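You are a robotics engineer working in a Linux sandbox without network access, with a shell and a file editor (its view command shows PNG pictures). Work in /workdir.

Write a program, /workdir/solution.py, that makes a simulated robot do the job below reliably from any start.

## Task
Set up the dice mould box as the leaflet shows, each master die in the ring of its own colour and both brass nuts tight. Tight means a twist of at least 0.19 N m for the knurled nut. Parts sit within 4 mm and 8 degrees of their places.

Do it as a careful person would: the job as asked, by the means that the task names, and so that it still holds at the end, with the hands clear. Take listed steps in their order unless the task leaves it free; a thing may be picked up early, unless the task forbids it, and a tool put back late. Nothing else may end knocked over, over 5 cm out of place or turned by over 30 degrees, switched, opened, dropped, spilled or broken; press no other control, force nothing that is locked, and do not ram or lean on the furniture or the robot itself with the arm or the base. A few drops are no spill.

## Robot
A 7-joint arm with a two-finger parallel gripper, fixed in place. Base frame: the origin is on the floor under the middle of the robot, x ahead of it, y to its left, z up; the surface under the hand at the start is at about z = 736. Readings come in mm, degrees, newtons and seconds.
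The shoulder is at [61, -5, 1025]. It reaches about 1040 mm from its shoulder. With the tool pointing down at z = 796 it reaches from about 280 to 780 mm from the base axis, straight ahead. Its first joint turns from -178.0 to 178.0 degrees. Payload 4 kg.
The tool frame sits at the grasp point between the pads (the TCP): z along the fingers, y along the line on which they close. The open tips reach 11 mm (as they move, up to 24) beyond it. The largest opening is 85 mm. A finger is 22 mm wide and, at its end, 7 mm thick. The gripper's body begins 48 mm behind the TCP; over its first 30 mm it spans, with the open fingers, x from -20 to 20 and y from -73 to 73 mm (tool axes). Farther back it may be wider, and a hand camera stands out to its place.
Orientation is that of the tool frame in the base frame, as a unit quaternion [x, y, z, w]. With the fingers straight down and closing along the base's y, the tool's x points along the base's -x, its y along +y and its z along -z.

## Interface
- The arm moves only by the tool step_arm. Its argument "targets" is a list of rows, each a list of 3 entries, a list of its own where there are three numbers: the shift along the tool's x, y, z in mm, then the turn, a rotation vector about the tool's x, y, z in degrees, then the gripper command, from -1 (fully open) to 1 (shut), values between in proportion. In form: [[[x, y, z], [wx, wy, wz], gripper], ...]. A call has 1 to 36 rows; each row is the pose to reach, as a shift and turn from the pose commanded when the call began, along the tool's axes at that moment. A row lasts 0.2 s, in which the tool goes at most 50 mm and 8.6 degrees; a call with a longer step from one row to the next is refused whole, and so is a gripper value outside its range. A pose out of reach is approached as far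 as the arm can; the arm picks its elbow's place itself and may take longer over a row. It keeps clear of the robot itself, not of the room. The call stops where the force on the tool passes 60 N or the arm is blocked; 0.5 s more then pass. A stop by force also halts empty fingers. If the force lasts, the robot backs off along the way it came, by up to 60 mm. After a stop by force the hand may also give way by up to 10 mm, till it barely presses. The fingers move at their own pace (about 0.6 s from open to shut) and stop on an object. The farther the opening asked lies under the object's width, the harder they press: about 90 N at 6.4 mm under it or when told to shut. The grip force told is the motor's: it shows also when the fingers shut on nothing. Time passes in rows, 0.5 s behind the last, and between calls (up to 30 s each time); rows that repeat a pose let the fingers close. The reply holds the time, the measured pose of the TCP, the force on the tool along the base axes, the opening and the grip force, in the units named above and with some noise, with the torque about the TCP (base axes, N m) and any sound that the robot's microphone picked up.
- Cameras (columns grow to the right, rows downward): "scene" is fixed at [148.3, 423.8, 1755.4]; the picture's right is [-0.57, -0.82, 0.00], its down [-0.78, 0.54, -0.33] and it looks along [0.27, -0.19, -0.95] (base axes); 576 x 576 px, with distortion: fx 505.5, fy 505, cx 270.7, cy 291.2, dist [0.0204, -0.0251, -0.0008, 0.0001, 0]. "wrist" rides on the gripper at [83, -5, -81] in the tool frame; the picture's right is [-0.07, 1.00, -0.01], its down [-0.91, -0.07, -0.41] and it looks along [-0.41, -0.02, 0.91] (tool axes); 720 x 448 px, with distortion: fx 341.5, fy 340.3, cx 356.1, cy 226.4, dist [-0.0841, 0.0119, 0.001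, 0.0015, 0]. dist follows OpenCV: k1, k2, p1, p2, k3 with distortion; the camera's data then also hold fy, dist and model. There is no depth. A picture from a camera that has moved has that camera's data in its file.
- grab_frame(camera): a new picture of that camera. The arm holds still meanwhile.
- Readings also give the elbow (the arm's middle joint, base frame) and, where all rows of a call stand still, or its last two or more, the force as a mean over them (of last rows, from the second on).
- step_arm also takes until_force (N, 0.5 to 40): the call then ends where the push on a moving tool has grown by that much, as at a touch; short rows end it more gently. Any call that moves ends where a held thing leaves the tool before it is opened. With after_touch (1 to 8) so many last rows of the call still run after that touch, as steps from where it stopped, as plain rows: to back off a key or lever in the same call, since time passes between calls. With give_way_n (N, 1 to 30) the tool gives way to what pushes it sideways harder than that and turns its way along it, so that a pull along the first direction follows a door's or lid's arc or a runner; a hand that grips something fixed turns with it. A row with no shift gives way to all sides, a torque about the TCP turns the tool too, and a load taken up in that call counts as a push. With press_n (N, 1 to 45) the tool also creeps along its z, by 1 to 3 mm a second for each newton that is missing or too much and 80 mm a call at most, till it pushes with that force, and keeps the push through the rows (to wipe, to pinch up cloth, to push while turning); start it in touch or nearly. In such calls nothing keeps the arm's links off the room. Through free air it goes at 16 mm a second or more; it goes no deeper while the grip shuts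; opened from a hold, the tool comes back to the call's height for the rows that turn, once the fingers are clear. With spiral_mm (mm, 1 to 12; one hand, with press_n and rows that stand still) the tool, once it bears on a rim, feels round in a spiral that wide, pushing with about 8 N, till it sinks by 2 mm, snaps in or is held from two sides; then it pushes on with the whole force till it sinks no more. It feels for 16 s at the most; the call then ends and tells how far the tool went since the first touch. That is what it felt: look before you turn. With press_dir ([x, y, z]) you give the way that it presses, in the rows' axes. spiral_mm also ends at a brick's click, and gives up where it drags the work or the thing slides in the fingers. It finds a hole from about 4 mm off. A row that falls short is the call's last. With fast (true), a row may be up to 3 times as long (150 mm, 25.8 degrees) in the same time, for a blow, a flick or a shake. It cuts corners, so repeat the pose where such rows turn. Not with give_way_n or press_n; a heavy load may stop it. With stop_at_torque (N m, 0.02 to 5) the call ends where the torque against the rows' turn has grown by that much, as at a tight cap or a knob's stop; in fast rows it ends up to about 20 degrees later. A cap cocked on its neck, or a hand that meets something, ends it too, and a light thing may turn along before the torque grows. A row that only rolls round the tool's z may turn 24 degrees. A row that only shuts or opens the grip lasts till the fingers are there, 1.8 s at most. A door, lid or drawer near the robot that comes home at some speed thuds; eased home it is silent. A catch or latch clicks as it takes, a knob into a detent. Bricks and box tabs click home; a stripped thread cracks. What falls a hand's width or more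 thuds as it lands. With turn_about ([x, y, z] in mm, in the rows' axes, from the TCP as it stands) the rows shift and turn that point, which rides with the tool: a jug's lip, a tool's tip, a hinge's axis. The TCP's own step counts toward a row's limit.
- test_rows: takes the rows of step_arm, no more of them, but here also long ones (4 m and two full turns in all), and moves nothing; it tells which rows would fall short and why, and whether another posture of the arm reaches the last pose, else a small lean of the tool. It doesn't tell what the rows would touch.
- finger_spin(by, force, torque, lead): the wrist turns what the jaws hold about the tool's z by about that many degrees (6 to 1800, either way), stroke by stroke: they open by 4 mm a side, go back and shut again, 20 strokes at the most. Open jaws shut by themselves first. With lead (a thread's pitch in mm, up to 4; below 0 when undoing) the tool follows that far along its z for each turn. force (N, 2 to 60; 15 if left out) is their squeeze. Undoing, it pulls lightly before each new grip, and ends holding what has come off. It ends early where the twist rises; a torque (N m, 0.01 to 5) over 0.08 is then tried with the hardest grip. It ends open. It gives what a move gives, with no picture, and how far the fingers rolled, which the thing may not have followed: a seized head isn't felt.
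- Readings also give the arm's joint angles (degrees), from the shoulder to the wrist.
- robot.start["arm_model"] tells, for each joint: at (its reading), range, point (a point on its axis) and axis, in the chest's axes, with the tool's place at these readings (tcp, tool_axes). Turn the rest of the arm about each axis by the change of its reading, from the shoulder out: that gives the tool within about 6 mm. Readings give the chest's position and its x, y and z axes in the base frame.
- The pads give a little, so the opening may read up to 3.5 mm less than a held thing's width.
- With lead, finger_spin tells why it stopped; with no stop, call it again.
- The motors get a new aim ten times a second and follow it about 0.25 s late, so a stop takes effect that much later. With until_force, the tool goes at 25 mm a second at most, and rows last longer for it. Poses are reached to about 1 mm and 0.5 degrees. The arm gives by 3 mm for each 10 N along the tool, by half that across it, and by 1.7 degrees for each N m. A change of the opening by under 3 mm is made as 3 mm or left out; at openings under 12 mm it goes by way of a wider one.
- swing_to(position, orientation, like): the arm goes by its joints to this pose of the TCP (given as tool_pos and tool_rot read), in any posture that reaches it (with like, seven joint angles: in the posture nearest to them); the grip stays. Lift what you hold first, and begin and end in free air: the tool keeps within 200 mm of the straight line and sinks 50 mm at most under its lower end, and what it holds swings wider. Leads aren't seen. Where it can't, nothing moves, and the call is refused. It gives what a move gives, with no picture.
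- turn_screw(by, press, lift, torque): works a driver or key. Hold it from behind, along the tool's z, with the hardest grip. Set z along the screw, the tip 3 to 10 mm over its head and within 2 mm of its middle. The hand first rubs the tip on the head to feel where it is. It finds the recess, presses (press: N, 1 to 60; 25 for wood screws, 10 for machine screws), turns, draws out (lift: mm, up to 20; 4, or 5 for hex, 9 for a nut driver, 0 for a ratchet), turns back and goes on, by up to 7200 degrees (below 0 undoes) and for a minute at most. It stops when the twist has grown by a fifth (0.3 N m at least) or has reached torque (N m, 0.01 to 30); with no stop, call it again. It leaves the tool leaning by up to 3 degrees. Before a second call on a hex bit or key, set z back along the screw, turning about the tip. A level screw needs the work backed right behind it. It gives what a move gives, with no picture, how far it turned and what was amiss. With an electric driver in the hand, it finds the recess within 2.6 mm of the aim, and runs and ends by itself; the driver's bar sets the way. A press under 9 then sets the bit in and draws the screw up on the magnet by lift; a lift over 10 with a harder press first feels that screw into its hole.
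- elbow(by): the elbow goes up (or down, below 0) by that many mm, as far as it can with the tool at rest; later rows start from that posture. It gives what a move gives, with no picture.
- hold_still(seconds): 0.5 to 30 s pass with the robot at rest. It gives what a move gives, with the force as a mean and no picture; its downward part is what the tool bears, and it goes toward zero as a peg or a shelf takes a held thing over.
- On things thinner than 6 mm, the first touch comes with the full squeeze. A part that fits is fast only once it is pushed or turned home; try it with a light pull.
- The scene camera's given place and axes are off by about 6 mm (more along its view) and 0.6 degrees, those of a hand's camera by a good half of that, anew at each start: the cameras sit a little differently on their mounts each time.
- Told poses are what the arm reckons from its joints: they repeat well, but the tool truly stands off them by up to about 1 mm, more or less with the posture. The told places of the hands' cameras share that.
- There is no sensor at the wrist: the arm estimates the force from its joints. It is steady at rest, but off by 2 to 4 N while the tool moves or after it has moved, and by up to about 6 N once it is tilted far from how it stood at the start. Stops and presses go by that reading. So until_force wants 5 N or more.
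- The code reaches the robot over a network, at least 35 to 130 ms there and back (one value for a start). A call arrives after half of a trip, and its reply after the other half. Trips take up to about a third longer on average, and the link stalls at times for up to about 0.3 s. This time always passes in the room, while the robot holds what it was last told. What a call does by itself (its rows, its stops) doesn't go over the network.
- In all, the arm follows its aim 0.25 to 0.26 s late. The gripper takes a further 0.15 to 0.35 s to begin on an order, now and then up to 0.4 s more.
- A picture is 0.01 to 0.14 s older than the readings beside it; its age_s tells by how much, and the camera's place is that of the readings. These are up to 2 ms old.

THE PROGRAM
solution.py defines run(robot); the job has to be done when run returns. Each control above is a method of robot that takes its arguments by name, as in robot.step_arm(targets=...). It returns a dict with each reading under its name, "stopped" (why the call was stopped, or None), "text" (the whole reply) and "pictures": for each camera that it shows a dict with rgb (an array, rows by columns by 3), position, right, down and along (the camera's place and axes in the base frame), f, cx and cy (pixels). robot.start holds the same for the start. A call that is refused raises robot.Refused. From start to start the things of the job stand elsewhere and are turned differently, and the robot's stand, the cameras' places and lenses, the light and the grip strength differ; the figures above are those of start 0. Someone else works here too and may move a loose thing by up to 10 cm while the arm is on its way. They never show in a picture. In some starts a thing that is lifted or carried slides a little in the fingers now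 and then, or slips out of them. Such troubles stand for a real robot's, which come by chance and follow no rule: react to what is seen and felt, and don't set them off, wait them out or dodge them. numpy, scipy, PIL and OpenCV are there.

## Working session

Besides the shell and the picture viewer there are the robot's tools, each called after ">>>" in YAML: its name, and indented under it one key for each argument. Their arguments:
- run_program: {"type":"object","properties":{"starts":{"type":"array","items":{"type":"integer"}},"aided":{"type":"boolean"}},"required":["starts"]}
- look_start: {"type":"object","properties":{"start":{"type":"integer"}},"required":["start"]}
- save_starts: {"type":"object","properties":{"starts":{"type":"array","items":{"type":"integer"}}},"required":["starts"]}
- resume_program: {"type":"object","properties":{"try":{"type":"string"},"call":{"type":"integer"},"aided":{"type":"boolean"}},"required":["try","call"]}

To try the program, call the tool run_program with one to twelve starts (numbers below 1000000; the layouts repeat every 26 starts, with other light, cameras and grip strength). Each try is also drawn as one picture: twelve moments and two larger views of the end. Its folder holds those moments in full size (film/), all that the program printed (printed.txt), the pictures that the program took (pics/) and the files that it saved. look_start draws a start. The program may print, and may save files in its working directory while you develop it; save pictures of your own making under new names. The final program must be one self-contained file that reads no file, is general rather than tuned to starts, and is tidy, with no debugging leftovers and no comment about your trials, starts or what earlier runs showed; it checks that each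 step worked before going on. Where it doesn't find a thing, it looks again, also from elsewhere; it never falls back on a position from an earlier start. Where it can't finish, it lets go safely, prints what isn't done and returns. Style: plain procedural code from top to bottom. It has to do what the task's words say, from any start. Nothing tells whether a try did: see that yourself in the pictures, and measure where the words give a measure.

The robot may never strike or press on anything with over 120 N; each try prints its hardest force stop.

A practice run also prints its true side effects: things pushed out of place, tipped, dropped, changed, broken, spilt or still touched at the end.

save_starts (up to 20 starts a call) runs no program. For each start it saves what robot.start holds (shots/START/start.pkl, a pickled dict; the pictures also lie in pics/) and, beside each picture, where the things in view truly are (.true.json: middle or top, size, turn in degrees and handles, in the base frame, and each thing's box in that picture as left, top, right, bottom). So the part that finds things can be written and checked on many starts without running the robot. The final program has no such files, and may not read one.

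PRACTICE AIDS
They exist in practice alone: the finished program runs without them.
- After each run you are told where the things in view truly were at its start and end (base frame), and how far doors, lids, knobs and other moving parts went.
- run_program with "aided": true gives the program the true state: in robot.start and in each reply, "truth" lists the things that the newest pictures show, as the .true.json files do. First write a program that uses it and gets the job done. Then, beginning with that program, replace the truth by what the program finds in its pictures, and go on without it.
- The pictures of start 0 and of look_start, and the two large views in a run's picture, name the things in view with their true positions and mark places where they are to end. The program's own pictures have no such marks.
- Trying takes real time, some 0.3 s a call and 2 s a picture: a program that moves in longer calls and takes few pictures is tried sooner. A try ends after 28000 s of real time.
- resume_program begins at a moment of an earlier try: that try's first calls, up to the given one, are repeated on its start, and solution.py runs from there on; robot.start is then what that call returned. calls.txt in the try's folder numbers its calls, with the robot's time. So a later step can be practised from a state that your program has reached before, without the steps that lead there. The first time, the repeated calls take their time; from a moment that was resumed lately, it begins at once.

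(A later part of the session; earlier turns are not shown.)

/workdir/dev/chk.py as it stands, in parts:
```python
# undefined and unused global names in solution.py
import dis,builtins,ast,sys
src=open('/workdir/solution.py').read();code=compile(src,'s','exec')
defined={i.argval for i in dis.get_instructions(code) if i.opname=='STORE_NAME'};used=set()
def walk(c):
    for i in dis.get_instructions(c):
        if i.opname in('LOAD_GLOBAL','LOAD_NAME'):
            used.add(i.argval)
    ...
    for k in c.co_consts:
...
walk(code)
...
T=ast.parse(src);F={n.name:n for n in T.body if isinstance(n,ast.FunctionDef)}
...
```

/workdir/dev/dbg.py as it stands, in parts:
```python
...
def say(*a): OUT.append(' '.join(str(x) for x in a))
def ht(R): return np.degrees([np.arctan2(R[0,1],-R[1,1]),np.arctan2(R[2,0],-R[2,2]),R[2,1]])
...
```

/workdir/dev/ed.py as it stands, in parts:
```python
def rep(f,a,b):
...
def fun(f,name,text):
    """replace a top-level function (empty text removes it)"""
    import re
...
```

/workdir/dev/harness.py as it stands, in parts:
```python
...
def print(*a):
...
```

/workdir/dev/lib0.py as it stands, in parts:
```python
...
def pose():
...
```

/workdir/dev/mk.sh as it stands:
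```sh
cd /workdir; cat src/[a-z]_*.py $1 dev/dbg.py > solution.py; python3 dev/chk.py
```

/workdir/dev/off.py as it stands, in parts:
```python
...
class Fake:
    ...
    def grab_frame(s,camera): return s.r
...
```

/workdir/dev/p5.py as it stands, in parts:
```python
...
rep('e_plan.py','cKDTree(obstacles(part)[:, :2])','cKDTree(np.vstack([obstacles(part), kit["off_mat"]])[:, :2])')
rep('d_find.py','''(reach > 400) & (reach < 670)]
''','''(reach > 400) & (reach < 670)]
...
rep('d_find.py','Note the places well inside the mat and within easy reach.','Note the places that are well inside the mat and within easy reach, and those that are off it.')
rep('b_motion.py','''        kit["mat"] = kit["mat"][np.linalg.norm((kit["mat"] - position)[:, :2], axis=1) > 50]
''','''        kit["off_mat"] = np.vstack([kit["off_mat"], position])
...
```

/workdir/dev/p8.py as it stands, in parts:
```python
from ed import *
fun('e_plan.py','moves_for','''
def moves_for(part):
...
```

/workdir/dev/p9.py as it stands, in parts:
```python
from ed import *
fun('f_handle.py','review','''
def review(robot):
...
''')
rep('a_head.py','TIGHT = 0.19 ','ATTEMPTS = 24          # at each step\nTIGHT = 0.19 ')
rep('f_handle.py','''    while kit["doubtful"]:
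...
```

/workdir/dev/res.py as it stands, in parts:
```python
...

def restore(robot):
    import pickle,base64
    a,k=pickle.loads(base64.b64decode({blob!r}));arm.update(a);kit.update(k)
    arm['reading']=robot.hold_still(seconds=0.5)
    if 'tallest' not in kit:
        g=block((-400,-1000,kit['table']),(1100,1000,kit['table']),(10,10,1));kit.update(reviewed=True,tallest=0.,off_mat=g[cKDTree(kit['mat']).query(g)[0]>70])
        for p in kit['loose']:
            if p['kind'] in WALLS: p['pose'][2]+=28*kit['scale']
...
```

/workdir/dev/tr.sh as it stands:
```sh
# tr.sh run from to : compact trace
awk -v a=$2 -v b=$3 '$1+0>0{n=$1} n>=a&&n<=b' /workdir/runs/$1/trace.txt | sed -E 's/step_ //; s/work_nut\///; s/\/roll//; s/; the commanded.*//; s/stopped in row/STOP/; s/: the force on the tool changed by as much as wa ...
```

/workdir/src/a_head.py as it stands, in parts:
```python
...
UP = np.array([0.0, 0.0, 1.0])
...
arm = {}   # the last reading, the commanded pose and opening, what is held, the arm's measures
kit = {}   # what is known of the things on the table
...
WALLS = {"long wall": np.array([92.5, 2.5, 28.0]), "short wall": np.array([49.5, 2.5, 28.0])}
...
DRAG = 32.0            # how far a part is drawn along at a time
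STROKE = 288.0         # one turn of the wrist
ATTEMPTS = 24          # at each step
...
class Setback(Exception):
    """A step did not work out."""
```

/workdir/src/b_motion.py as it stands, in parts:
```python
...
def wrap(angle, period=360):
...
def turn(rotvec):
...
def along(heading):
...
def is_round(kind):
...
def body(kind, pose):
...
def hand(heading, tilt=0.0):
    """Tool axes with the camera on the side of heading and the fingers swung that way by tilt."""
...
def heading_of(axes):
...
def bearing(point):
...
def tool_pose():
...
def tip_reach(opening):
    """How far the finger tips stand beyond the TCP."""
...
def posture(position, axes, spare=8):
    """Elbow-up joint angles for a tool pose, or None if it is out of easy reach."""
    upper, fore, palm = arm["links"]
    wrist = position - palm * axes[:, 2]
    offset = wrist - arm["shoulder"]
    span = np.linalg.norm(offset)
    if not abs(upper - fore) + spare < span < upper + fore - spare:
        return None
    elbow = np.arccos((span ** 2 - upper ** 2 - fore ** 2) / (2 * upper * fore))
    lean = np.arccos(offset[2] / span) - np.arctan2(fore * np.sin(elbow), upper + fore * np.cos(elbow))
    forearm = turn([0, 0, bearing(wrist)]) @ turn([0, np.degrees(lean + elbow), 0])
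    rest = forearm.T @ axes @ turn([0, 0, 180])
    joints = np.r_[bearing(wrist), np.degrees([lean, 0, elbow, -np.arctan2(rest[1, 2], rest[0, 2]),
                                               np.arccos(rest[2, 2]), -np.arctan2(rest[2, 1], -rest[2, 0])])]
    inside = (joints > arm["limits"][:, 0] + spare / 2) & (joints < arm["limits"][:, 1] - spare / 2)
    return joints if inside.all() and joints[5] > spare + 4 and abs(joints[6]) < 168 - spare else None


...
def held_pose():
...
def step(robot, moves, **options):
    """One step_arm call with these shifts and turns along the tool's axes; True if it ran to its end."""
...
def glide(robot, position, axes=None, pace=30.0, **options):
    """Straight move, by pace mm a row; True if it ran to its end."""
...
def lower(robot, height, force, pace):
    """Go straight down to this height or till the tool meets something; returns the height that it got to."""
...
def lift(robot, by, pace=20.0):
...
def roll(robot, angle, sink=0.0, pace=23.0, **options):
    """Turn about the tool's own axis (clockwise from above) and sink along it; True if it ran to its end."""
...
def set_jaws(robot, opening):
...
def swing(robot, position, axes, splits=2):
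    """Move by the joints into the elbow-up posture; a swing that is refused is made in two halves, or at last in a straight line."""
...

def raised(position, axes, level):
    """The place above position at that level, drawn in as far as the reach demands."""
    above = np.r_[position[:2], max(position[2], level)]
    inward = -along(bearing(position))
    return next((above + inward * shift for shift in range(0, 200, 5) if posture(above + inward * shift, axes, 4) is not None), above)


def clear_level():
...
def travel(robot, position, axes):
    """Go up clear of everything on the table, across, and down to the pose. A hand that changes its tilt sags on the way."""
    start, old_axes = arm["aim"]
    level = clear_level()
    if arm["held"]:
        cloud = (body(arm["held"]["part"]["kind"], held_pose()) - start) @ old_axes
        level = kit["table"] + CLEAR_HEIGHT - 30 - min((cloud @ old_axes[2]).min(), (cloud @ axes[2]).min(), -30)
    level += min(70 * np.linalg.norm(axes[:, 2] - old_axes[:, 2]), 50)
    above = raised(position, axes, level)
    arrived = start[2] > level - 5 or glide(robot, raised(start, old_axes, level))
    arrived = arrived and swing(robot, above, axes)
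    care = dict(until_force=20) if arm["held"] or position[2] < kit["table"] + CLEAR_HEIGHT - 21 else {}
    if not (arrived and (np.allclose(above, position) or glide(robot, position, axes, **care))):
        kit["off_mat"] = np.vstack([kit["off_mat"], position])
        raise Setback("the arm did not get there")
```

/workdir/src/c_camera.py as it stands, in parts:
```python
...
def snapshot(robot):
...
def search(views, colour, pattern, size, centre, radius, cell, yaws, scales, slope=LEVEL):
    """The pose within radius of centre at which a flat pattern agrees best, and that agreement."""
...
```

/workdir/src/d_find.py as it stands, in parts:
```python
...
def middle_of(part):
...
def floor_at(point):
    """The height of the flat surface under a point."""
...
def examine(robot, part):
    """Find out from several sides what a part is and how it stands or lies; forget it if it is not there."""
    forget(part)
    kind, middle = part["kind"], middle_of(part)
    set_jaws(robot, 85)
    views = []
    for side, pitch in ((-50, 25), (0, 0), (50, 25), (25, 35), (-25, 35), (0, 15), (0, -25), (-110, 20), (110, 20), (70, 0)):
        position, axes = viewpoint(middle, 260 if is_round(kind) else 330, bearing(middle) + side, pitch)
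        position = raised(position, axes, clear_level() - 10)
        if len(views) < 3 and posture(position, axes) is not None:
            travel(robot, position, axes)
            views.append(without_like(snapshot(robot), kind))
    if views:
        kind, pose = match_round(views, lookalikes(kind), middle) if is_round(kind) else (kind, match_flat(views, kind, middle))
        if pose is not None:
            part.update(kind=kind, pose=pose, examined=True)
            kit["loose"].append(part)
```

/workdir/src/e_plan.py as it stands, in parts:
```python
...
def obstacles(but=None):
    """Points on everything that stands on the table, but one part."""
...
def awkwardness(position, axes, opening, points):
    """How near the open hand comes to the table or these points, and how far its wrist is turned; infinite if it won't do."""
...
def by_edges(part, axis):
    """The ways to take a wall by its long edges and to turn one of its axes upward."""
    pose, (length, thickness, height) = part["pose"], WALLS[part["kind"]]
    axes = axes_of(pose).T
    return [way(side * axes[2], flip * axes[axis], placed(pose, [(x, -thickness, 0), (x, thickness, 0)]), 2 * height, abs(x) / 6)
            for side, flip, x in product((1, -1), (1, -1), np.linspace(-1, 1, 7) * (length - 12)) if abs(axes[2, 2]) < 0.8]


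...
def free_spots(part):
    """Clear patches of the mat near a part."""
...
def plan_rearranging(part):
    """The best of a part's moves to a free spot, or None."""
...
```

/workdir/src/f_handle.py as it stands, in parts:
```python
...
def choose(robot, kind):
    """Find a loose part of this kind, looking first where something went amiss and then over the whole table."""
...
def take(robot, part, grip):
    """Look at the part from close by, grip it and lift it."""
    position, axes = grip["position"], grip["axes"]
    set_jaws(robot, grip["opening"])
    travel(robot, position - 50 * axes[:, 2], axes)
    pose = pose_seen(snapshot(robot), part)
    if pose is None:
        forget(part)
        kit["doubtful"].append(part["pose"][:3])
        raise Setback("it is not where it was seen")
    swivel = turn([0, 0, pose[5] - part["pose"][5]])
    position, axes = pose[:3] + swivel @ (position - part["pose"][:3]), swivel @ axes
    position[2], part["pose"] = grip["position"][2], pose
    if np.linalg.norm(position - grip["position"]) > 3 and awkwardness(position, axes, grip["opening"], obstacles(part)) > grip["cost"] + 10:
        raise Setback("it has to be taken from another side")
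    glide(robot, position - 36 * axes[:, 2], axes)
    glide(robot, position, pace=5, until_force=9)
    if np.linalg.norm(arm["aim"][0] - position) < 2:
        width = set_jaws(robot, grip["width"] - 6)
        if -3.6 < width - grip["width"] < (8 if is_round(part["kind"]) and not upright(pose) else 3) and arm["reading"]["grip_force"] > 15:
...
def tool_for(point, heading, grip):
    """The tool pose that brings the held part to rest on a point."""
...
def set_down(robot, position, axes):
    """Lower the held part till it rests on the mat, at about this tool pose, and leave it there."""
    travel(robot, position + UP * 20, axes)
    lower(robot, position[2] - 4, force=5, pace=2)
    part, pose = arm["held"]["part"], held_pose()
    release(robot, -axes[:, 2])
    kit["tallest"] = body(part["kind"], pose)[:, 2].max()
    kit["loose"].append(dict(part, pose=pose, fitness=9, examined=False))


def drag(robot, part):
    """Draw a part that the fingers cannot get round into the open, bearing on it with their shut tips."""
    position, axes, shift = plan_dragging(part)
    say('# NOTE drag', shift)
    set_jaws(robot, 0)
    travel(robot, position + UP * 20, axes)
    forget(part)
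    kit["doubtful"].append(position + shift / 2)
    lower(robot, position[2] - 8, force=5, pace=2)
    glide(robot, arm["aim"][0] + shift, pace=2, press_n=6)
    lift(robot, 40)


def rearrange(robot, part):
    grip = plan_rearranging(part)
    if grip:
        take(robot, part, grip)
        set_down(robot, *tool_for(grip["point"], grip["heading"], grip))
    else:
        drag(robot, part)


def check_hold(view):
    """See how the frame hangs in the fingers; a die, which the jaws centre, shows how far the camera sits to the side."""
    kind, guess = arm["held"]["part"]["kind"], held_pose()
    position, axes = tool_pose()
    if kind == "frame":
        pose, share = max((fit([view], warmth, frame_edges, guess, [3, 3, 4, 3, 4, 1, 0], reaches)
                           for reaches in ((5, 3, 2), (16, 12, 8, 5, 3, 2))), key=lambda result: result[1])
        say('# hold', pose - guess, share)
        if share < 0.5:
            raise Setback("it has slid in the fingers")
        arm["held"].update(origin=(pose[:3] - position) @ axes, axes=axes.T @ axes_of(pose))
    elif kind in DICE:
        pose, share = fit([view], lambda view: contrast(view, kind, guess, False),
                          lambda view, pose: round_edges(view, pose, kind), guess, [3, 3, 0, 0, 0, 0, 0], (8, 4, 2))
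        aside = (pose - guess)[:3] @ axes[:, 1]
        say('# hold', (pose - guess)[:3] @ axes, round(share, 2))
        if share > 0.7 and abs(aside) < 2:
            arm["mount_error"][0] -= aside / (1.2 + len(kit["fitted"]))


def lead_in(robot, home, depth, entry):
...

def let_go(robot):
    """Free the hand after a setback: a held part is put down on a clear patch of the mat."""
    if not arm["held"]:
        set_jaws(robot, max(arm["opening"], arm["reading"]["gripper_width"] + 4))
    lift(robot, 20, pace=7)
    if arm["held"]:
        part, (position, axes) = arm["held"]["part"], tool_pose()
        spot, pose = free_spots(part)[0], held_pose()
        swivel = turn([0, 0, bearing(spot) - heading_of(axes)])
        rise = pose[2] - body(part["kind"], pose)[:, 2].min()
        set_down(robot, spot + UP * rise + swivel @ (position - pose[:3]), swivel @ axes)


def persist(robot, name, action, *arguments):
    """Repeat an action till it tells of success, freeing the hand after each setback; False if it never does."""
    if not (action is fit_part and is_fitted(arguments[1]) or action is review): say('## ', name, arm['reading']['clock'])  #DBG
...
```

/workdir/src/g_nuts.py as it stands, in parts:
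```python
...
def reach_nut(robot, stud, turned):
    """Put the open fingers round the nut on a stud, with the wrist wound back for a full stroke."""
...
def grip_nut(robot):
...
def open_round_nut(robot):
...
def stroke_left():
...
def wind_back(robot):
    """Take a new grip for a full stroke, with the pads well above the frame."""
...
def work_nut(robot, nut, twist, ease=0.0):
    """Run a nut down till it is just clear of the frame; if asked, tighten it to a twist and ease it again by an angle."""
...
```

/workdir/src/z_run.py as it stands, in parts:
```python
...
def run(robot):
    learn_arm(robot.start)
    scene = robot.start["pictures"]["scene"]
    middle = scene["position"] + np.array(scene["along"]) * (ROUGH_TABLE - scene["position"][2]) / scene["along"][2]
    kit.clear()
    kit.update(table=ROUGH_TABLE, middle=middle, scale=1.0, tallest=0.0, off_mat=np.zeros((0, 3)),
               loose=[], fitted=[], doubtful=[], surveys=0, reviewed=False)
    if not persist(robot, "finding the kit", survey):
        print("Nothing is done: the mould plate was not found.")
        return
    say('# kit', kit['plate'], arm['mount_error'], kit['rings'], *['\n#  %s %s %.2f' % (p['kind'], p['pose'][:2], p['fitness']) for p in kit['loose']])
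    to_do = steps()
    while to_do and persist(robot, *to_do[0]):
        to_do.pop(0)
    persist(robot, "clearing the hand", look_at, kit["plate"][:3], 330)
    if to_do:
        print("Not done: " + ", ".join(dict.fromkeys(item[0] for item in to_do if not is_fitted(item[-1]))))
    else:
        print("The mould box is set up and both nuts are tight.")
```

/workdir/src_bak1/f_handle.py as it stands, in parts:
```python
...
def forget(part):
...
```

```bash
cd /workdir/dev; cat > _e.py <<'E'
from ed import *
rep('b_motion.py','''    return joints if inside.all() and joints[5] > spare + 4 and abs(joints[6]) < 168 - spare else None''',
'''    return joints if inside.all() and joints[0] < POLE - spare and joints[5] > spare + 4 and abs(joints[6]) < 168 - spare else None''')
rep('a_head.py','STROKE =','POLE = 88.0            # how far the arm can turn to the left before it meets the camera\'s pole\nSTROKE =')
fun('b_motion.py','raised','''
def raised(position, axes, level):
    """The place above position at that level, shifted in or out as far as the reach demands."""
    above = np.r_[position[:2], max(position[2], level)]
    places = (above + along(bearing(position)) * shift for shift in sorted(range(-200, 200, 5), key=abs))
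    return next((place for place in places if posture(place, axes, 4) is not None), above)
''')
rep('b_motion.py','''    above = raised(position, axes, level)
    arrived = start[2] > level - 5 or glide(robot, raised(start, old_axes, level))
''','''    risen, above = raised(start, old_axes, level), raised(position, axes, level)
    arrived = start[2] > level - 5 or glide(robot, risen) or swing(robot, risen, old_axes, 0)
''')
rep('d_find.py','((-50, 25), (0, 0), (50, 25), (25, 35), (-25, 35), (0, 15), (0, -25), (-110, 20), (110, 20), (70, 0))',
 '((-130, -25), (0, 0), (130, -25), (50, 25), (-50, 25), (25, 35), (-25, 35), (0, 15), (0, -25), (-110, 20), (110, 20))')
fun('f_handle.py','let_go','''
def let_go(robot):
    """Free the hand after a setback: a held part is put down on a clear patch of the mat."""
    if not arm["held"]:
        set_jaws(robot, max(arm["opening"], arm["reading"]["gripper_width"] + 4))
    lift(robot, 20, pace=7)
    if arm["held"]:
        part, pose, (position, axes), points = arm["held"]["part"], held_pose(), tool_pose(), obstacles()
        offset = position - np.r_[pose[:2], body(part["kind"], pose)[:, 2].min()]
        choices = []
        for spot, side in product(free_spots(part), range(-120, 121, 30)):
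            swivel = turn([0, 0, bearing(spot) + side - heading_of(axes)])
            choices.append((spot + swivel @ offset, swivel @ axes))
        set_down(robot, *min(choices, key=lambda choice: awkwardness(*choice, arm["held"]["width"] + 8, points)))
''')
rep('f_handle.py','''        aside = (pose - guess)[:3] @ axes[:, 1]
''','''        ahead, aside, _ = (pose - guess)[:3] @ axes
''')
rep('f_handle.py','''            arm["mount_error"][0] -= aside / (1.2 + len(kit["fitted"]))
''','''            arm["mount_error"][0] -= aside / (1.2 + len(kit["fitted"]))
            arm["held"]["origin"][0] += ahead * (abs(ahead) > 1.8)
''')
rep('f_handle.py','See how the frame hangs in the fingers; a die, which the jaws centre, shows how far the camera sits to the side.','See how the frame or a die hangs in the fingers. A die, which the jaws centre, also shows how far the camera sits to the side.')
rep('e_plan.py','''(length - 12)) if abs(axes[2, 2]) < 0.8]''','''(length - 12)) if abs(axes[2, 2]) < 0.25]''')
E
python3 _e.py; cat t5.py; grep -n "NOTE drag" ../runs/028_start203/trace.txt | head; grep -E "drag|# flat" ../runs/028_start203/trace.txt | grep -v "set_jaws\|swing" | sed -E "s/step_ //; s/ t [0-9.]+ p / p /; s/ T [^w]* w / w /; s/stopped in row ([0-9]+).*/STOP\1/" | tail -16 | cut -c1-200
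```

```text
from off import *
import off
QUIET[0]=True
N={'four':'red','six-':'orange','eigh':'yellow','ten-':'green','perc':'pink','twel':'blue','twen':'purple','regi':'cone','shor':'short wall','long':'long wall','clam':'frame','knur':'nut'}
exec(open('/workdir/src/z_run.py').read())
def world(n):
    begin(n);T=truth(n);s=T[0]['size'][0]/256;z=T[0]['foot_top_z'][0]
    kit.update(table=z,scale=s,plate=np.r_[T[0]['centre'][:2],z+18*s,0,0,T[0]['yaw'],s],fitted=[],rings=list(DICE))
    kit['loose']=[dict(kind=N[t['name'][:4]],pose=np.r_[t['centre'][:2],t['foot_top_z'][0]+8*s*('clamp' in t['name'])+28*s*('wall' in t['name']),0,0,t['yaw'],s]) for t in T[1:]]
    W=[p['pose'] for p in kit['loose'] if p['kind'] in WALLS]
    if len(W)==4: kit['rack']=np.r_[np.mean(W,0)[:2],z+16*s,W[0][3:]]
    g=block((-200,-800,z),(900,800,z),(10,10,1));r=np.linalg.norm((g-arm['shoulder'])[:,:2],axis=1);kit['mat']=g[(r>400)&(r<670)&(np.linalg.norm(g-kit['plate'][:3],axis=1)<500)];kit['off_mat']=g[cKDTree(kit['mat']).query(g)[0]>70]
def places():
    out=[]
    for s in steps():
        if s[1] is fit_part and s[2:] not in out: out.append(s[2:])
    return out
class Got(Exception): pass
def decide(part,place):
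    "what fit_part would do: ('fit'|'move'|'drag'|'fail', grip)"
    off.choose=lambda r,k:part
    def take(r,p,g): raise Got('move' if sys._getframe(1).f_code.co_name=='rearrange' else 'fit',g)
    def drag(r,p): raise Got('drag',plan_dragging(p))
    off.take=take;off.drag=drag
    try: fit_part(None,part['kind'],place)
    except Got as e: return e.args
    except Setback: return 'fail',None
def chain(part,place,n=6):
    out=[]
    for j in range(n):
        what,g=decide(part,place)
        if what=='fail': return out+['FAIL']
        if what=='drag':
            part['pose']=part['pose'].copy();part['pose'][:3]+=g[2];part['pose'][2]+=floor_at(middle_of(part))-body(part['kind'],part['pose'])[:,2].min();out.append('drag');continue
        out.append('%d:%d>%d'%(g['cost'],round(ht(g['axes'])[1]),round(g['last_tilt'])))
        if what=='fit': return out
        R=hand(g['heading'],g['last_tilt'])@g['hold']
        if part['kind'] in WALLS and R[2,2]<-.5: R=R@np.diag([1,-1,-1])
        part['pose']=pose_from(g['point']+UP*g['rise'],R)
    return out+['LOOP']
if __name__=='__main__':
  for n in list(range(26))+[27]:
    world(n);t0=time.time();out=[]
    for kind,place in places():
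        P=[p for p in kit['loose'] if p['kind']==kind]
        if P: out.append(kind[0]+'+'.join(chain(P[0],place)).replace(':0>0',''));forget(P[0])
        kit['fitted'].append(dict(kind=kind,place=place))
    print(n,*out,'%.0fs'%(time.time()-t0))
1336:# NOTE drag [-30.07 -10.94   0.  ]
1358:# NOTE drag [-30.07 -10.94   0.  ]
1380:# NOTE drag [-30.07 -10.94   0.  ]
1402:# NOTE drag [-32.   0.   0.]
1451:# NOTE drag [-32.   0.   0.]
1473:# NOTE drag [-32.   0.   0.]
1100 rearrange/drag/lift  p 415.5 -237.9 805.8 h -91.6 -0.0 -0.2 F -1.6 0.9 -2.2 w 0.0 32.5
# flat short wall [ 445.6  -238.28  747.1    71.62    1.04   85.89] agree 0.77 share 0.84
# flat short wall [ 445.08 -238.72  746.53   72.19    0.58   85.53] agree 0.77 share 0.76
# NOTE drag [-32.   0.   0.]
1135 rearrange/drag {'until_force': 20} p 445.8 -238.6 794.6 h -1.6 -0.1 0.1 F -1.7 0.4 0.8 w 0.0 33.1
1136 rearrange/drag/lower {'until_force': 5} p 446.1 -238.9 779.4 h -1.6 0.0 0.1 F -1.3 -0.3 0.0 w 0.0 32.6 STOP11
1137 rearrange/drag {'press_n': 6} p 414.6 -238.9 768.6 h -1.6 0.1 0.1 F 1.1 1.0 2.9 w 0.0 32.8
1138 rearrange/drag/lift  p 413.6 -238.8 807.5 h -1.6 0.0 0.1 F -1.2 0.5 -1.8 w 0.0 33.0
# flat short wall [ 444.83 -238.34  745.69   72.46    0.07   86.29] agree 0.72 share 0.76
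# NOTE drag [-32.   0.   0.]
1152 rearrange/drag {'until_force': 20} p 445.6 -238.2 793.1 h -1.8 -0.0 -0.1 F -1.3 -0.2 0.1 w 0.0 32.5
1153 rearrange/drag/lower {'until_force': 5} p 445.9 -238.3 779.6 h -1.8 -0.0 -0.1 F -2.0 0.1 0.4 w 0.0 32.5 STOP9
1154 rearrange/drag {'press_n': 6} p 413.3 -238.1 768.3 h -1.7 -0.0 -0.1 F -1.0 1.5 2.5 w 0.0 32.0
1155 rearrange/drag/lift  p 413.3 -237.4 808.0 h -1.8 -0.0 -0.1 F -0.5 -0.1 -1.9 w 0.0 32.4
# flat short wall [ 444.08 -238.44  746.52   72.78    1.17   85.76] agree 0.68 share 0.76
# flat short wall [ 424.03 -471.86  738.06   89.59   -1.57   38.45] agree 0.93 share 0.84
```

```bash
cd /workdir/dev; cat > _e.py <<'E'
from ed import *
fun('e_plan.py','plan_dragging','''
def drag_start(part, direction):
    """Where the shut finger tips start to shift a part that way: on top of a round one, behind any other."""
    cloud, middle = body(part["kind"], part["pose"]), middle_of(part)
    if is_round(part["kind"]):
        core = cloud[np.argsort(np.linalg.norm((cloud - middle)[:, :2], axis=1))[:len(cloud) // 2]]
        return np.r_[core[:, :2].mean(axis=0), core[:, 2].max()]
    track = cloud[abs(np.cross(cloud - middle, direction)[:, 2]) < 14]
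    rear = track[(track @ direction).argmin()]
    start = middle + direction * ((rear - middle) @ direction - 16)
    floor = max(floor_at(start + direction * run + 14 * along(side)) for run in (0, DRAG) for side in range(0, 360, 60))
    return np.r_[start[:2], max(rear[2] - 10, floor + 1.5)]


def plan_dragging(part):
    """The tool pose from which the shut fingers can take a part farthest into the open, and that shift."""
    cloud, middle, points = body(part["kind"], part["pose"]), middle_of(part), obstacles(part)
    others = cKDTree(np.vstack([points[points[:, 2] > cloud[:, 2].min() + 1, :2], arm["shoulder"][:2]]))
    hands = [hand(bearing(middle) + side) for side in range(-90, 90, 30)] + [hand(bearing(middle), tilt) for tilt in (20, 40)]
    best, least = None, np.inf
    for shift in (DRAG * along(heading) for heading in range(0, 360, 20)):
        room = np.array([others.query((cloud + shift * share)[:, :2])[0] for share in (0.3, 0.6, 1)])
        crowding = 200 * np.exp(-room / 6).mean() ** 0.5 + np.linalg.norm(kit["mat"] - middle - shift, axis=1).min() / 10
        tips = drag_start(part, shift / DRAG)
        for axes in hands if crowding < least else []:
            position = tips - axes @ [-11 * (axes[2, 0] > 0.1), 0, tip_reach(0)]
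            cost = crowding + 40 * axes[2, 0] + max(awkwardness(position + shift * share, axes, 0, points) for share in (0, 1))
            if cost < least:
                best, least = (position, axes, shift), cost
    if not best:
        raise Setback("there is no room for the fingers")
    return best
''')
fun('f_handle.py','drag','''
def drag(robot, part):
    """Shift a part that the fingers cannot get round into the open with their shut tips."""
    position, axes, shift = plan_dragging(part)
    say('# NOTE drag', shift)
    set_jaws(robot, 0)
    travel(robot, position + UP * 30, axes)
    forget(part)
    kit["doubtful"].append(middle_of(part) + shift / 2)
    kit["misses"] = 0
    if is_round(part["kind"]):
        lower(robot, position[2] - 8, force=5, pace=2)
        glide(robot, arm["aim"][0] + shift, pace=2, press_n=6, press_dir=(-UP @ axes).tolist())
    else:
        lower(robot, position[2], force=5, pace=2)
        glide(robot, arm["aim"][0] + shift, pace=3, until_force=12)
    lift(robot, 40)
''')
rep('f_handle.py','    grip = plan_rearranging(part)\n','    grip = kit["misses"] < 3 and plan_rearranging(part)\n')
rep('f_handle.py','''    forget(part)
    if not arm["held"]:
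        kit["doubtful"].append(pose[:3])
''','''    forget(part)
    kit["misses"] = 0 if arm["held"] else kit["misses"] + 1
    if not arm["held"]:
        kit["doubtful"].append(pose[:3])
''')
rep('z_run.py','surveys=0,','surveys=0, misses=0,')
rep('f_handle.py','''    lower(robot, position[2] - 4, force=5, pace=2)
    part, pose''','''    if arm["held"]["part"]["kind"] in WALLS: snapshot(robot)  #DBG
    lower(robot, position[2] - 4, force=5, pace=2)
    part, pose''')
E
python3 _e.py; sed -i 's/fitted=\[\],rings/fitted=[],misses=0,rings/' t5.py; sed -i "s/    if 'tallest' not in kit:/    kit.setdefault('misses',0)\n    if 'tallest' not in kit:/" res.py; (python3 t5.py > /tmp/t5.txt &  python3 t9.py 1 40 11 15 | tail -6; wait; grep -c . /tmp/t5.txt; grep "+\|FAIL\|drag" /tmp/t5.txt)
```

```text
8 long wall [591.71 -46.42 766.63  90.     0.   353.07] r533 floor 15 gap 16 12:0>0 7:-20>70 8:-30>60 3:0>0
19 short wall [ 511.26 -334.19  760.92    0.      0.     22.45] r561 floor 0 gap 145 4:0>0
11 short wall [ 539.62 -195.32  748.92   90.      0.    271.09] r517 floor 16 gap 19 9:0>0 7:-20>70 8:-20>70 4:0>0
1 long wall [ 450.85 -432.68  733.39   90.      0.    101.48] r583 floor 0 gap 69 6:-20>70 8:-30>60 2:0>0
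14 long wall [ 765.17 -251.04  745.42   90.      0.    248.87] r748 floor 0 gap 37 drag drag drag drag drag drag drag drag LOOP
[(('long wall', 'LOOP'), 1), (('long wall', 1), 5), (('long wall', 3), 5), (('long wall', 4), 3), (('short wall', 1), 10), (('short wall', 3), 5), (('short wall', 4), 11)] 21.25496006011963
27
0 p3:15>15+2 b2 p3:10>10+2 g2 y3:15>15+11 o11 r2:10>10+2 c1 c1 c7 c2:10>10+7 l2 l2 s5 s5 6s
1 p2:5>5+2 b2 p3:15>15+2 g2:5>5+2 y10 o10 r2 c1 c2 c2:5>5+4 c5 l2 l2 s4 s5 4s
2 p2 b2 p2 g2 y12 o12 r2 c2 c3:15>15+1 c7 c6 l3 l4:10>10 s4 s4 3s
3 p2 b2 p2 g2 y7 o7 r3:15>15+3 c1 c1 c2:5>5+3 c3 l3 l3 s4 s4 3s
4 p2 b2 p2:10>10+2 g2 y7 o2:5>5+7 r3 c1 c1 c4 c4 l3 l3 s4 s4 3s
5 p2 b3:15>15+2 p2:10>10+2 g2:5>5+2 y14 o14 r3 c1 c2 c8 c8 l3 l3 s4 s4 4s
6 p5:30>30+2 b5:25>25+2 p3:15>15+2 g2 y13 o13 r2:10>10+3 c1 c2 c7 c8 l3 l3 s4 s5 4s
7 p2 b2 p3:15>15+2 g3 y11 o3:15>15+11 r2 c2 c2:5>5+1 c5:25>25+6 c5 l2 l2 s5 s5 4s
8 p2 b2:5>5+2 p5:30>30+2 g2:10>10+2 y11 o5:25>25+11 r3 c1 c1 c5 c5 l3 l3 s4 s4 4s
9 p2 b2 p2:5>5+2 g2 y4:20>20+13 o13 r4:20>20+3 c1 c2 c8 c3:15>15+9 l3 l3 s5 s5 4s
10 p3:15>15+2 b1+2 p2 g2 y10 o7:40>40+10 r2 c1 c2:5>5+1 c4 c2:5>5+4 l2 l2 s5 s5 5s
11 p2 b2 p2 g2 y10 o10 r3 c1 c3:20>20+1 c4 c4 l3 l3 s4 s4 2s
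12 p2 b2 p2 g2 y4:20>20+8 o8 r3 c2:10>10+1 c2:10>10+2 c2 c3 l3 l3 s4 s4 3s
13 p2 b2 p2 g2 y12 o3:15>15+12 r2 c2:5>5+2 c1 c6 c6 l3 l3 s4 s4 3s
14 p2 b2 p5:30>30+2 g2 y10 o10 r3 c1 c2 c3 c4 l3 l3 s4 s4 2s
15 p2:5>5+2 b2 p2:10>10+2 g2 y11 o11 r3 c3:15>15+1 c2:5>5+2 c4 c5 l3 l3 s4 s4 4s
16 p2 b2 p2 g2:10>10+2 y10 o5:25>25+10 r2 c1 c2:5>5+1 c3 c2:10>10+3 l3 l3 s4 s4 3s
17 p2 b2:5>5+2 p2 g2 y14 o13 r3 c3:15>15+1 c2 c8 c2:5>5+8 l3 l3 s4 s4 4s
18 p2 b2 p2 g2 y10 o10 r5:30>30+2 c2 c1 c5 c5 l2 l2 s5 s5 2s
19 p2 b2 p5:25>25+2 g2 y2:5>5+14 o14 r3 c3:15>15+1 c2:10>10+2 c8 c9 l3 l3 s4 s5 5s
20 p5:25>25+2 b2:10>10+2 p2 g2 y2:5>5+7 o7 r5:30>30+3 c1 c2 c2 c3 l3 l3 s4 s5 4s
21 p2 b2 p2 g3:15>15+2 y5:25>25+6 o6 r2 c2:5>5+1 c1 c2 c2 l2 l2 s5 s5 3s
22 p2 b2 p2 g4:20>20+2 y12 o12 r2 c1 c1 c8 c8 l2:5>5 l4:15>15 s5 s5 3s
23 p1 b3:15>15+2 p2 g2 y4:20>20+8 o8 r3 c3:20>20+1 c1 c2 c2 l3 l3 s4 s4 3s
24 p2 b2 p4:20>20+2 g2 y14 o13 r4:20>20+3 c2:5>5+1 c2:5>5+2 c5:30>30+8 c8 l3 l3 s4 s4 5s
25 p4:20>20+2 b2 p2 g2 y7 o3:15>15+7 r3:15>15+2 c3:20>20+2 c1 c3 c2 l3 l3 s4 s4 3s
27 p1 b1 p1 g2:5>5+1 y7 o7 r2 c1 c2 c5:25>25+1 c2 l2 l2 s4 s5 3s
```

```bash
cd /workdir; python3 - <<'E'
import glob,re,numpy as np
for f in sorted(glob.glob('runs/02[0278]*/trace.txt')):
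    A={}
    for l in open(f):
        m=re.search(r'work_nut/run_down/(\S+) .* T (\S+) (\S+) (\S+) w \S+ (\S+)',l)
        if m: A.setdefault(m[1].replace('wind_back/','w').replace('/set_jaws/roll',''),[]).append((float(m[4]),float(m[5])))
    if A: print(f[5:17],*['%s %.2f±%.2f'%(k,np.mean(v,0)[0],np.std(v,0)[0]) for k,v in A.items()],np.mean(A['roll'],0)[1].round())
E
cat > dev/x9.py <<'E'
def tp(robot):
    r=robot.r.grab_frame(camera='wrist');robot.n+=1;T=r['truth'];T=T if isinstance(T,list) else T['things']
    if not any(t['name']=='mould plate' for t in T):
        r=robot.r.grab_frame(camera='scene');robot.n+=1;T=T+(r['truth'] if isinstance(r['truth'],list) else r['truth']['things'])
    P=[t for t in T if t['name']=='mould plate'];N=[t for t in T if 'nut' in t['name'] and np.linalg.norm(tool_pose()[0][:2]-t['centre'][:2])<40]
    return (P[0]['centre']+[P[0]['yaw'],P[0]['tilt']] if P else [0]*5)+([N[0]['yaw'],N[0]['centre'][2]] if N else [])
def show(robot,tag):
    r=arm['reading'];Ts=[robot.r.hold_still(seconds=0.5)['torque'][2] for _ in range(4)];robot.n+=4
    t=tp(robot);say('@',tag,'p',*r['tool_pos'],'h',*ht(tool_pose()[1]).round(1),'F',*r['force'],'T',r['torque'][2],round(np.mean(Ts),2),'pl',*[int(x) for x in t]);return t
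def experiment(robot,nut):
    work_nut(robot,nut,0.)
    reach_nut(robot,nut['stud'],nut['turned']);grip_nut(robot)
    say('@ still',*[robot.hold_still(seconds=s)['torque'][2] for s in (0.5,)*6+(4,)*6])
    y0=show(robot,'start')[3]
    for i in range(40):
        if stroke_left()<36: wind_back(robot)
        roll(robot,32,32/360,pace=8.1);nut['turned']+=32
        if abs(wrap(show(robot,'free %d'%nut['turned'])[3]-y0))>5: break
    for press in (0,8,16,30):
        open_round_nut(robot);lift(robot,55);reach_nut(robot,nut['stud'],nut['turned']);grip_nut(robot);show(robot,'grip')
        o=dict(press_n=press) if press else {}
        for j in range(4):
            step(robot,[(UP*0,UP*a) for a in [0]*(6 if j==0 else 1)+[2,4,6,8]],**o);arm['aim']=tool_pose();show(robot,'press %d'%press)
    open_round_nut(robot);lift(robot,55)
def topple(robot,kind):
    part=choose(robot,kind);grip=plan_rearranging(part);take(robot,part,grip);p,R=tool_for(grip['point'],grip['heading'],grip)
    set_down(robot,p,R@turn([14,0,0]));kit['loose'].pop();kit['doubtful'].append(p)
_steps=steps
def steps():
    S=_steps()
    for kind in WALLS:
        i=[j for j,s in enumerate(S) if s[0]=='fitting a '+kind][0];S.insert(i,('topple',topple,kind))
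    return S[:-3]+[('experiment',experiment,S[-3][2])]
ATTEMPTS=8
E
sh dev/mk.sh dev/x9.py
```

```text
020_start102 roll -0.18±0.08 wopen_round_nut -0.16±0.04 wroll -0.16±0.08 wgrip_nut -0.14±0.06 93.0
020_start105 roll 0.01±0.07 wopen_round_nut -0.02±0.09 wroll -0.00±0.03 wgrip_nut -0.03±0.06 74.0
022_start101 roll 0.01±0.06 wopen_round_nut 0.01±0.06 wroll -0.00±0.05 wgrip_nut -0.01±0.06 89.0
022_start102 roll -0.14±0.05 wopen_round_nut -0.14±0.07 wroll -0.15±0.02 wgrip_nut -0.17±0.02 93.0
022_start103 roll 0.07±0.10 wopen_round_nut 0.06±0.11 wroll 0.04±0.07 wgrip_nut 0.03±0.04 70.0
022_start109 roll -0.08±0.08 wopen_round_nut -0.06±0.08 wroll -0.11±0.07 wgrip_nut -0.12±0.05 96.0
022_start110 roll -0.03±0.04 wopen_round_nut 0.00±0.04 wroll -0.02±0.07 wgrip_nut -0.05±0.06 90.0
022_start112 roll 0.04±0.09 wopen_round_nut 0.08±0.06 wroll -0.03±0.05 wgrip_nut -0.01±0.07 97.0
027_start104 roll -0.01±0.04 wopen_round_nut -0.01±0.06 wroll 0.01±0.06 wgrip_nut 0.00±0.07 77.0
028_start201 roll -0.17±0.08 wopen_round_nut -0.14±0.09 wroll -0.14±0.07 wgrip_nut -0.16±0.08 44.0
028_start204 roll -0.16±0.06 wopen_round_nut -0.15±0.04 wroll -0.15±0.05 wgrip_nut -0.13±0.05 85.0
```

>>> run_program:
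  starts: [204,205,109,103,201]
  aided: true

```text
start 204: the program ran to its end; ended at 2422 s after 1169 calls; force stops 0; side effects: none; picture: runs/033_start204/film.png
truly, at the start (base frame, mm): mould plate middle [202.0, -445.0, 789.0], turned 107.0 degrees; four-sided master die middle [632.0, -348.0, 766.0], turned -179.0 degrees; six-sided master die middle [602.0, -403.0, 771.0], turned -112.0 degrees; eight-sided master die middle [541.0, -238.0, 770.0], turned -114.0 degrees; ten-sided master die middle [647.0, -558.0, 769.0], turned -129.0 degrees; percentile master die middle [336.0, -428.0, 769.0], turned 130.0 degrees; twelve-sided master die middle [521.0, -325.0, 769.0], turned -174.0 degrees; twenty-sided master die middle [565.0, -509.0, 770.0], turned 178.0 degrees; register cone middle [452.0, -436.0, 760.0], turned 158.0 degrees; register cone middle [334.0, -564.0, 760.0], turned -29.0 degrees; register cone middle [412.0, -459.0, 760.0], turned 0.0 degrees; register cone middle [369.0, -384.0, 760.0], turned -51.0 degrees; short mould wall middle [58.0, -662.0, 780.0], turned -141.0 degrees; short mould wall middle [82.0, -693.0, 780.0], turned -141.0 degrees; long mould wall middle [107.0, -723.0, 780.0], turned -141.0 degrees; long mould wall middle [131.0, -754.0, 780.0], turned -141.0 degrees
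truly, at the end (base frame, mm): mould plate middle [334.0, -515.0, 789.0], turned 19.0 degrees; four-sided master die middle [293.0, -548.0, 777.0], turned 81.0 degrees; six-sided master die middle [324.0, -537.0, 782.0], turned 125.0 degrees; eight-sided master die middle [356.0, -526.0, 781.0], turned 113.0 degrees; ten-sided master die middle [388.0, -516.0, 780.0], turned 85.0 degrees; percentile master die middle [297.0, -509.0, 780.0], turned 27.0 degrees; twelve-sided master die middle [328.0, -497.0, 781.0], turned 61.0 degrees; twenty-sided master die middle [360.0, -487.0, 781.0], turned 65.0 degrees; register cone middle [255.0, -503.0, 771.0], turned 46.0 degrees; register cone middle [278.0, -572.0, 771.0], turned -81.0 degrees; register cone middle [414.0, -525.0, 771.0], turned -154.0 degrees; register cone middle [390.0, -457.0, 771.0], turned -161.0 degrees; short mould wall middle [255.0, -542.0, 783.0], turned -71.0 degrees; short mould wall middle [414.0, -486.0, 783.0], turned 109.0 degrees; long mould wall middle [350.0, -561.0, 783.0], turned -161.0 degrees; long mould wall middle [318.0, -468.0, 783.0], turned 19.0 degrees
fitting the purple die: it is not where it was seen
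experiment: the plate was not found again
experiment: the plate was not found again
experiment: the plate was not found again
experiment: the plate was not found again
experiment: the plate was not found again
experiment: the plate was not found again
experiment: the plate was not found again
experiment: the plate was not found again
Not done: experiment
real 2506

start 205: the program ran to its end; ended at 1356 s after 602 calls; force stops 0; side effects: none; picture: runs/033_start205/film.png
truly, at the start (base frame, mm): mould plate middle [284.0, -437.0, 782.0], turned 4.0 degrees; four-sided master die middle [220.0, -311.0, 757.0], turned -12.0 degrees; six-sided master die middle [621.0, -238.0, 762.0], turned 54.0 degrees; eight-sided master die middle [434.0, -734.0, 761.0], turned 10.0 degrees; ten-sided master die middle [494.0, -448.0, 760.0], turned 85.0 degrees; percentile master die middle [571.0, -318.0, 760.0], turned 135.0 degrees; twelve-sided master die middle [664.0, -489.0, 760.0], turned -41.0 degrees; twenty-sided master die middle [525.0, -530.0, 761.0], turned -120.0 degrees; register cone middle [600.0, -598.0, 750.0], turned 11.0 degrees; register cone middle [452.0, -596.0, 750.0], turned 151.0 degrees; register cone middle [527.0, -435.0, 750.0], turned -131.0 degrees; register cone middle [477.0, -554.0, 750.0], turned -126.0 degrees; short mould wall middle [-6.0, -472.0, 771.0], turned -177.0 degrees; short mould wall middle [-3.0, -514.0, 771.0], turned -177.0 degrees; long mould wall middle [-1.0, -556.0, 771.0], turned -177.0 degrees; long mould wall middle [1.0, -598.0, 771.0], turned -177.0 degrees
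truly, at the end (base frame, mm): mould plate middle [283.0, -437.0, 782.0], turned 4.0 degrees; four-sided master die middle [231.0, -461.0, 769.0], turned -98.0 degrees; six-sided master die middle [267.0, -458.0, 774.0], turned 83.0 degrees; eight-sided master die middle [303.0, -455.0, 773.0], turned 49.0 degrees; ten-sided master die middle [339.0, -453.0, 772.0], turned 60.0 degrees; percentile master die middle [246.0, -420.0, 772.0], turned 142.0 degrees; twelve-sided master die middle [282.0, -418.0, 772.0], turned -29.0 degrees; twenty-sided master die middle [318.0, -415.0, 773.0], turned -127.0 degrees; register cone middle [209.0, -482.0, 762.0], turned -74.0 degrees; register cone middle [204.0, -404.0, 762.0], turned 122.0 degrees; register cone middle [364.0, -470.0, 762.0], turned -128.0 degrees; register cone middle [358.0, -392.0, 762.0], turned -129.0 degrees; short mould wall middle [-6.0, -472.0, 771.0], turned -177.0 degrees; short mould wall middle [-3.0, -514.0, 771.0], turned -177.0 degrees; long mould wall middle [-1.0, -556.0, 771.0], turned -177.0 degrees; long mould wall middle [-286.0, -469.0, 767.0], turned 119.0 degrees
topple: it slipped out of the fingers
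fitting a long wall: it slipped out of the fingers
Not done: fitting a long wall, checking the dice and cones, topple, fitting a short wall, fitting a frame, fitting a nut, running the first nut down, experiment
real 1131

start 109: the program ran to its end; ended at 1440 s after 713 calls; force stops 0; side effects: mould wall1 on the floor; picture: runs/033_start109/film.png
truly, at the start (base frame, mm): mould plate middle [566.0, 193.0, 773.0], turned -71.0 degrees; four-sided master die middle [364.0, 417.0, 750.0], turned -88.0 degrees; six-sided master die middle [595.0, 430.0, 754.0], turned 166.0 degrees; eight-sided master die middle [564.0, 490.0, 754.0], turned -155.0 degrees; ten-sided master die middle [696.0, 353.0, 753.0], turned -175.0 degrees; percentile master die middle [641.0, 493.0, 753.0], turned 92.0 degrees; twelve-sided master die middle [580.0, 609.0, 753.0], turned 15.0 degrees; twenty-sided master die middle [548.0, 444.0, 754.0], turned -135.0 degrees; register cone middle [434.0, 196.0, 744.0], turned 59.0 degrees; register cone middle [562.0, 352.0, 744.0], turned 126.0 degrees; register cone middle [402.0, 166.0, 744.0], turned -47.0 degrees; register cone middle [553.0, 409.0, 744.0], turned 86.0 degrees; short mould wall middle [580.0, -108.0, 764.0], turned -83.0 degrees; short mould wall middle [619.0, -104.0, 764.0], turned -83.0 degrees; long mould wall middle [658.0, -99.0, 764.0], turned -83.0 degrees; long mould wall middle [697.0, -94.0, 764.0], turned -83.0 degrees
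truly, at the end (base frame, mm): mould plate middle [567.0, 193.0, 773.0], turned -71.0 degrees; four-sided master die middle [533.0, 234.0, 761.0], turned 178.0 degrees; six-sided master die middle [544.0, 203.0, 766.0], turned -123.0 degrees; eight-sided master die middle [555.0, 171.0, 765.0], turned 91.0 degrees; ten-sided master die middle [566.0, 139.0, 764.0], turned 159.0 degrees; percentile master die middle [573.0, 231.0, 764.0], turned 66.0 degrees; twelve-sided master die middle [584.0, 199.0, 764.0], turned 47.0 degrees; twenty-sided master die middle [595.0, 167.0, 765.0], turned -172.0 degrees; register cone middle [624.0, 137.0, 755.0], turned 48.0 degrees; register cone middle [509.0, 249.0, 755.0], turned 36.0 degrees; register cone middle [578.0, 273.0, 755.0], turned -54.0 degrees; register cone middle [556.0, 114.0, 755.0], turned 110.0 degrees; short mould wall middle [595.0, 114.0, 767.0], turned 19.0 degrees; short mould wall middle [-26.0, -628.0, -4.0], turned -130.0 degrees; long mould wall middle [521.0, 177.0, 767.0], turned 109.0 degrees; long mould wall middle [613.0, 209.0, 767.0], turned -71.0 degrees
fitting the blue die: it is not where it was seen
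fitting the pink die: it slipped out of the fingers
fitting a long wall: the arm did not get there
fitting a short wall: it slipped out of the fingers
fitting a short wall: there is no room for the fingers
fitting a short wall: there is no room for the fingers
fitting a short wall: there is no room for the fingers
fitting a short wall: there is no room for the fingers
fitting a short wall: there is no room for the fingers
fitting a short wall: there is no room for the fingers
fitting a short wall: there is no room for the fingers
fitting a short wall: there is no room for the fingers
Not done: fitting a short wall, checking the dice and cones, fitting a frame, fitting a nut, running the first nut down, experiment
real 1218

start 103: the program ran to its end; ended at 2194 s after 986 calls; force stops 0; side effects: mould wall1 on the floor; picture: runs/033_start103/film.png
truly, at the start (base frame, mm): mould plate middle [551.0, -58.0, 778.0], turned -80.0 degrees; four-sided master die middle [759.0, 357.0, 754.0], turned 127.0 degrees; six-sided master die middle [830.0, 126.0, 758.0], turned 45.0 degrees; eight-sided master die middle [577.0, 342.0, 757.0], turned -5.0 degrees; ten-sided master die middle [400.0, 125.0, 757.0], turned 136.0 degrees; percentile master die middle [492.0, 389.0, 757.0], turned 114.0 degrees; twelve-sided master die middle [594.0, 142.0, 757.0], turned -113.0 degrees; twenty-sided master die middle [831.0, 275.0, 758.0], turned -96.0 degrees; register cone middle [863.0, 105.0, 747.0], turned -81.0 degrees; register cone middle [388.0, 167.0, 747.0], turned -114.0 degrees; register cone middle [674.0, 151.0, 747.0], turned -167.0 degrees; register cone middle [420.0, 35.0, 747.0], turned 154.0 degrees; short mould wall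 middle [529.0, -299.0, 768.0], turned -90.0 degrees; short mould wall middle [570.0, -298.0, 768.0], turned -90.0 degrees; long mould wall middle [612.0, -298.0, 768.0], turned -90.0 degrees; long mould wall middle [654.0, -298.0, 768.0], turned -90.0 degrees
truly, at the end (base frame, mm): mould plate middle [551.0, -58.0, 778.0], turned -80.0 degrees; four-sided master die middle [522.0, -8.0, 766.0], turned 50.0 degrees; six-sided master die middle [529.0, -44.0, 770.0], turned -45.0 degrees; eight-sided master die middle [535.0, -78.0, 769.0], turned -119.0 degrees; ten-sided master die middle [541.0, -114.0, 769.0], turned 126.0 degrees; percentile master die middle [563.0, -18.0, 769.0], turned 22.0 degrees; twelve-sided master die middle [569.0, -54.0, 769.0], turned -178.0 degrees; twenty-sided master die middle [576.0, -90.0, 770.0], turned -121.0 degrees; register cone middle [499.0, 11.0, 759.0], turned -123.0 degrees; register cone middle [603.0, -126.0, 759.0], turned -131.0 degrees; register cone middle [526.0, -140.0, 759.0], turned -127.0 degrees; register cone middle [576.0, 25.0, 759.0], turned 144.0 degrees; short mould wall middle [566.0, -146.0, 772.0], turned 10.0 degrees; short mould wall middle [-413.0, -493.0, -1.0], turned -175.0 degrees; long mould wall middle [499.0, -67.0, 772.0], turned -80.0 degrees; long mould wall middle [602.0, -49.0, 772.0], turned 100.0 degrees
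fitting a cone: the fingers did not get hold of it
fitting a short wall: it slipped out of the fingers
fitting a short wall: it was not found
fitting a short wall: it was not found
fitting a short wall: it was not found
fitting a short wall: it was not found
fitting a short wall: it was not found
fitting a short wall: it was not found
fitting a short wall: it was not found
fitting a short wall: it was not found
Not done: fitting a short wall, checking the dice and cones, fitting a frame, fitting a nut, running the first nut down, experiment
real 1813

start 201: the program ran to its end; ended at 2005 s after 842 calls; force stops 0; side effects: none; picture: runs/033_start201/film.png
truly, at the start (base frame, mm): mould plate middle [547.0, 211.0, 773.0], turned -77.0 degrees; four-sided master die middle [483.0, 509.0, 751.0], turned 76.0 degrees; six-sided master die middle [465.0, 397.0, 755.0], turned -52.0 degrees; eight-sided master die middle [606.0, 472.0, 754.0], turned 10.0 degrees; ten-sided master die middle [419.0, 445.0, 754.0], turned -140.0 degrees; percentile master die middle [749.0, 503.0, 754.0], turned -52.0 degrees; twelve-sided master die middle [414.0, 189.0, 754.0], turned 152.0 degrees; twenty-sided master die middle [385.0, 102.0, 754.0], turned -155.0 degrees; register cone middle [624.0, 542.0, 745.0], turned -158.0 degrees; register cone middle [790.0, 228.0, 745.0], turned 38.0 degrees; register cone middle [590.0, 431.0, 745.0], turned -152.0 degrees; register cone middle [543.0, 443.0, 745.0], turned -95.0 degrees; short mould wall middle [535.0, -76.0, 764.0], turned -85.0 degrees; short mould wall middle [574.0, -73.0, 764.0], turned -85.0 degrees; long mould wall middle [613.0, -69.0, 764.0], turned -85.0 degrees; long mould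 wall middle [652.0, -65.0, 764.0], turned -85.0 degrees
truly, at the end (base frame, mm): mould plate middle [547.0, 211.0, 773.0], turned -77.0 degrees; four-sided master die middle [518.0, 256.0, 762.0], turned -21.0 degrees; six-sided master die middle [525.0, 223.0, 766.0], turned 4.0 degrees; eight-sided master die middle [533.0, 190.0, 765.0], turned 73.0 degrees; ten-sided master die middle [541.0, 158.0, 765.0], turned -162.0 degrees; percentile master die middle [557.0, 247.0, 765.0], turned -45.0 degrees; twelve-sided master die middle [565.0, 215.0, 765.0], turned -164.0 degrees; twenty-sided master die middle [572.0, 182.0, 766.0], turned -158.0 degrees; register cone middle [528.0, 134.0, 756.0], turned -145.0 degrees; register cone middle [496.0, 272.0, 756.0], turned -10.0 degrees; register cone middle [567.0, 289.0, 756.0], turned -176.0 degrees; register cone middle [599.0, 150.0, 756.0], turned -124.0 degrees; short mould wall middle [535.0, -76.0, 764.0], turned -85.0 degrees; short mould wall middle [485.0, -341.0, 737.0], turned -65.0 degrees; long mould wall middle [500.0, 200.0, 768.0], turned 103.0 degrees; long mould wall middle [595.0, 222.0, 768.0], turned 103.0 degrees
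Not done: fitting a short wall, checking the dice and cones, fitting a frame, fitting a nut, running the first nut down, experiment
real 1693
```

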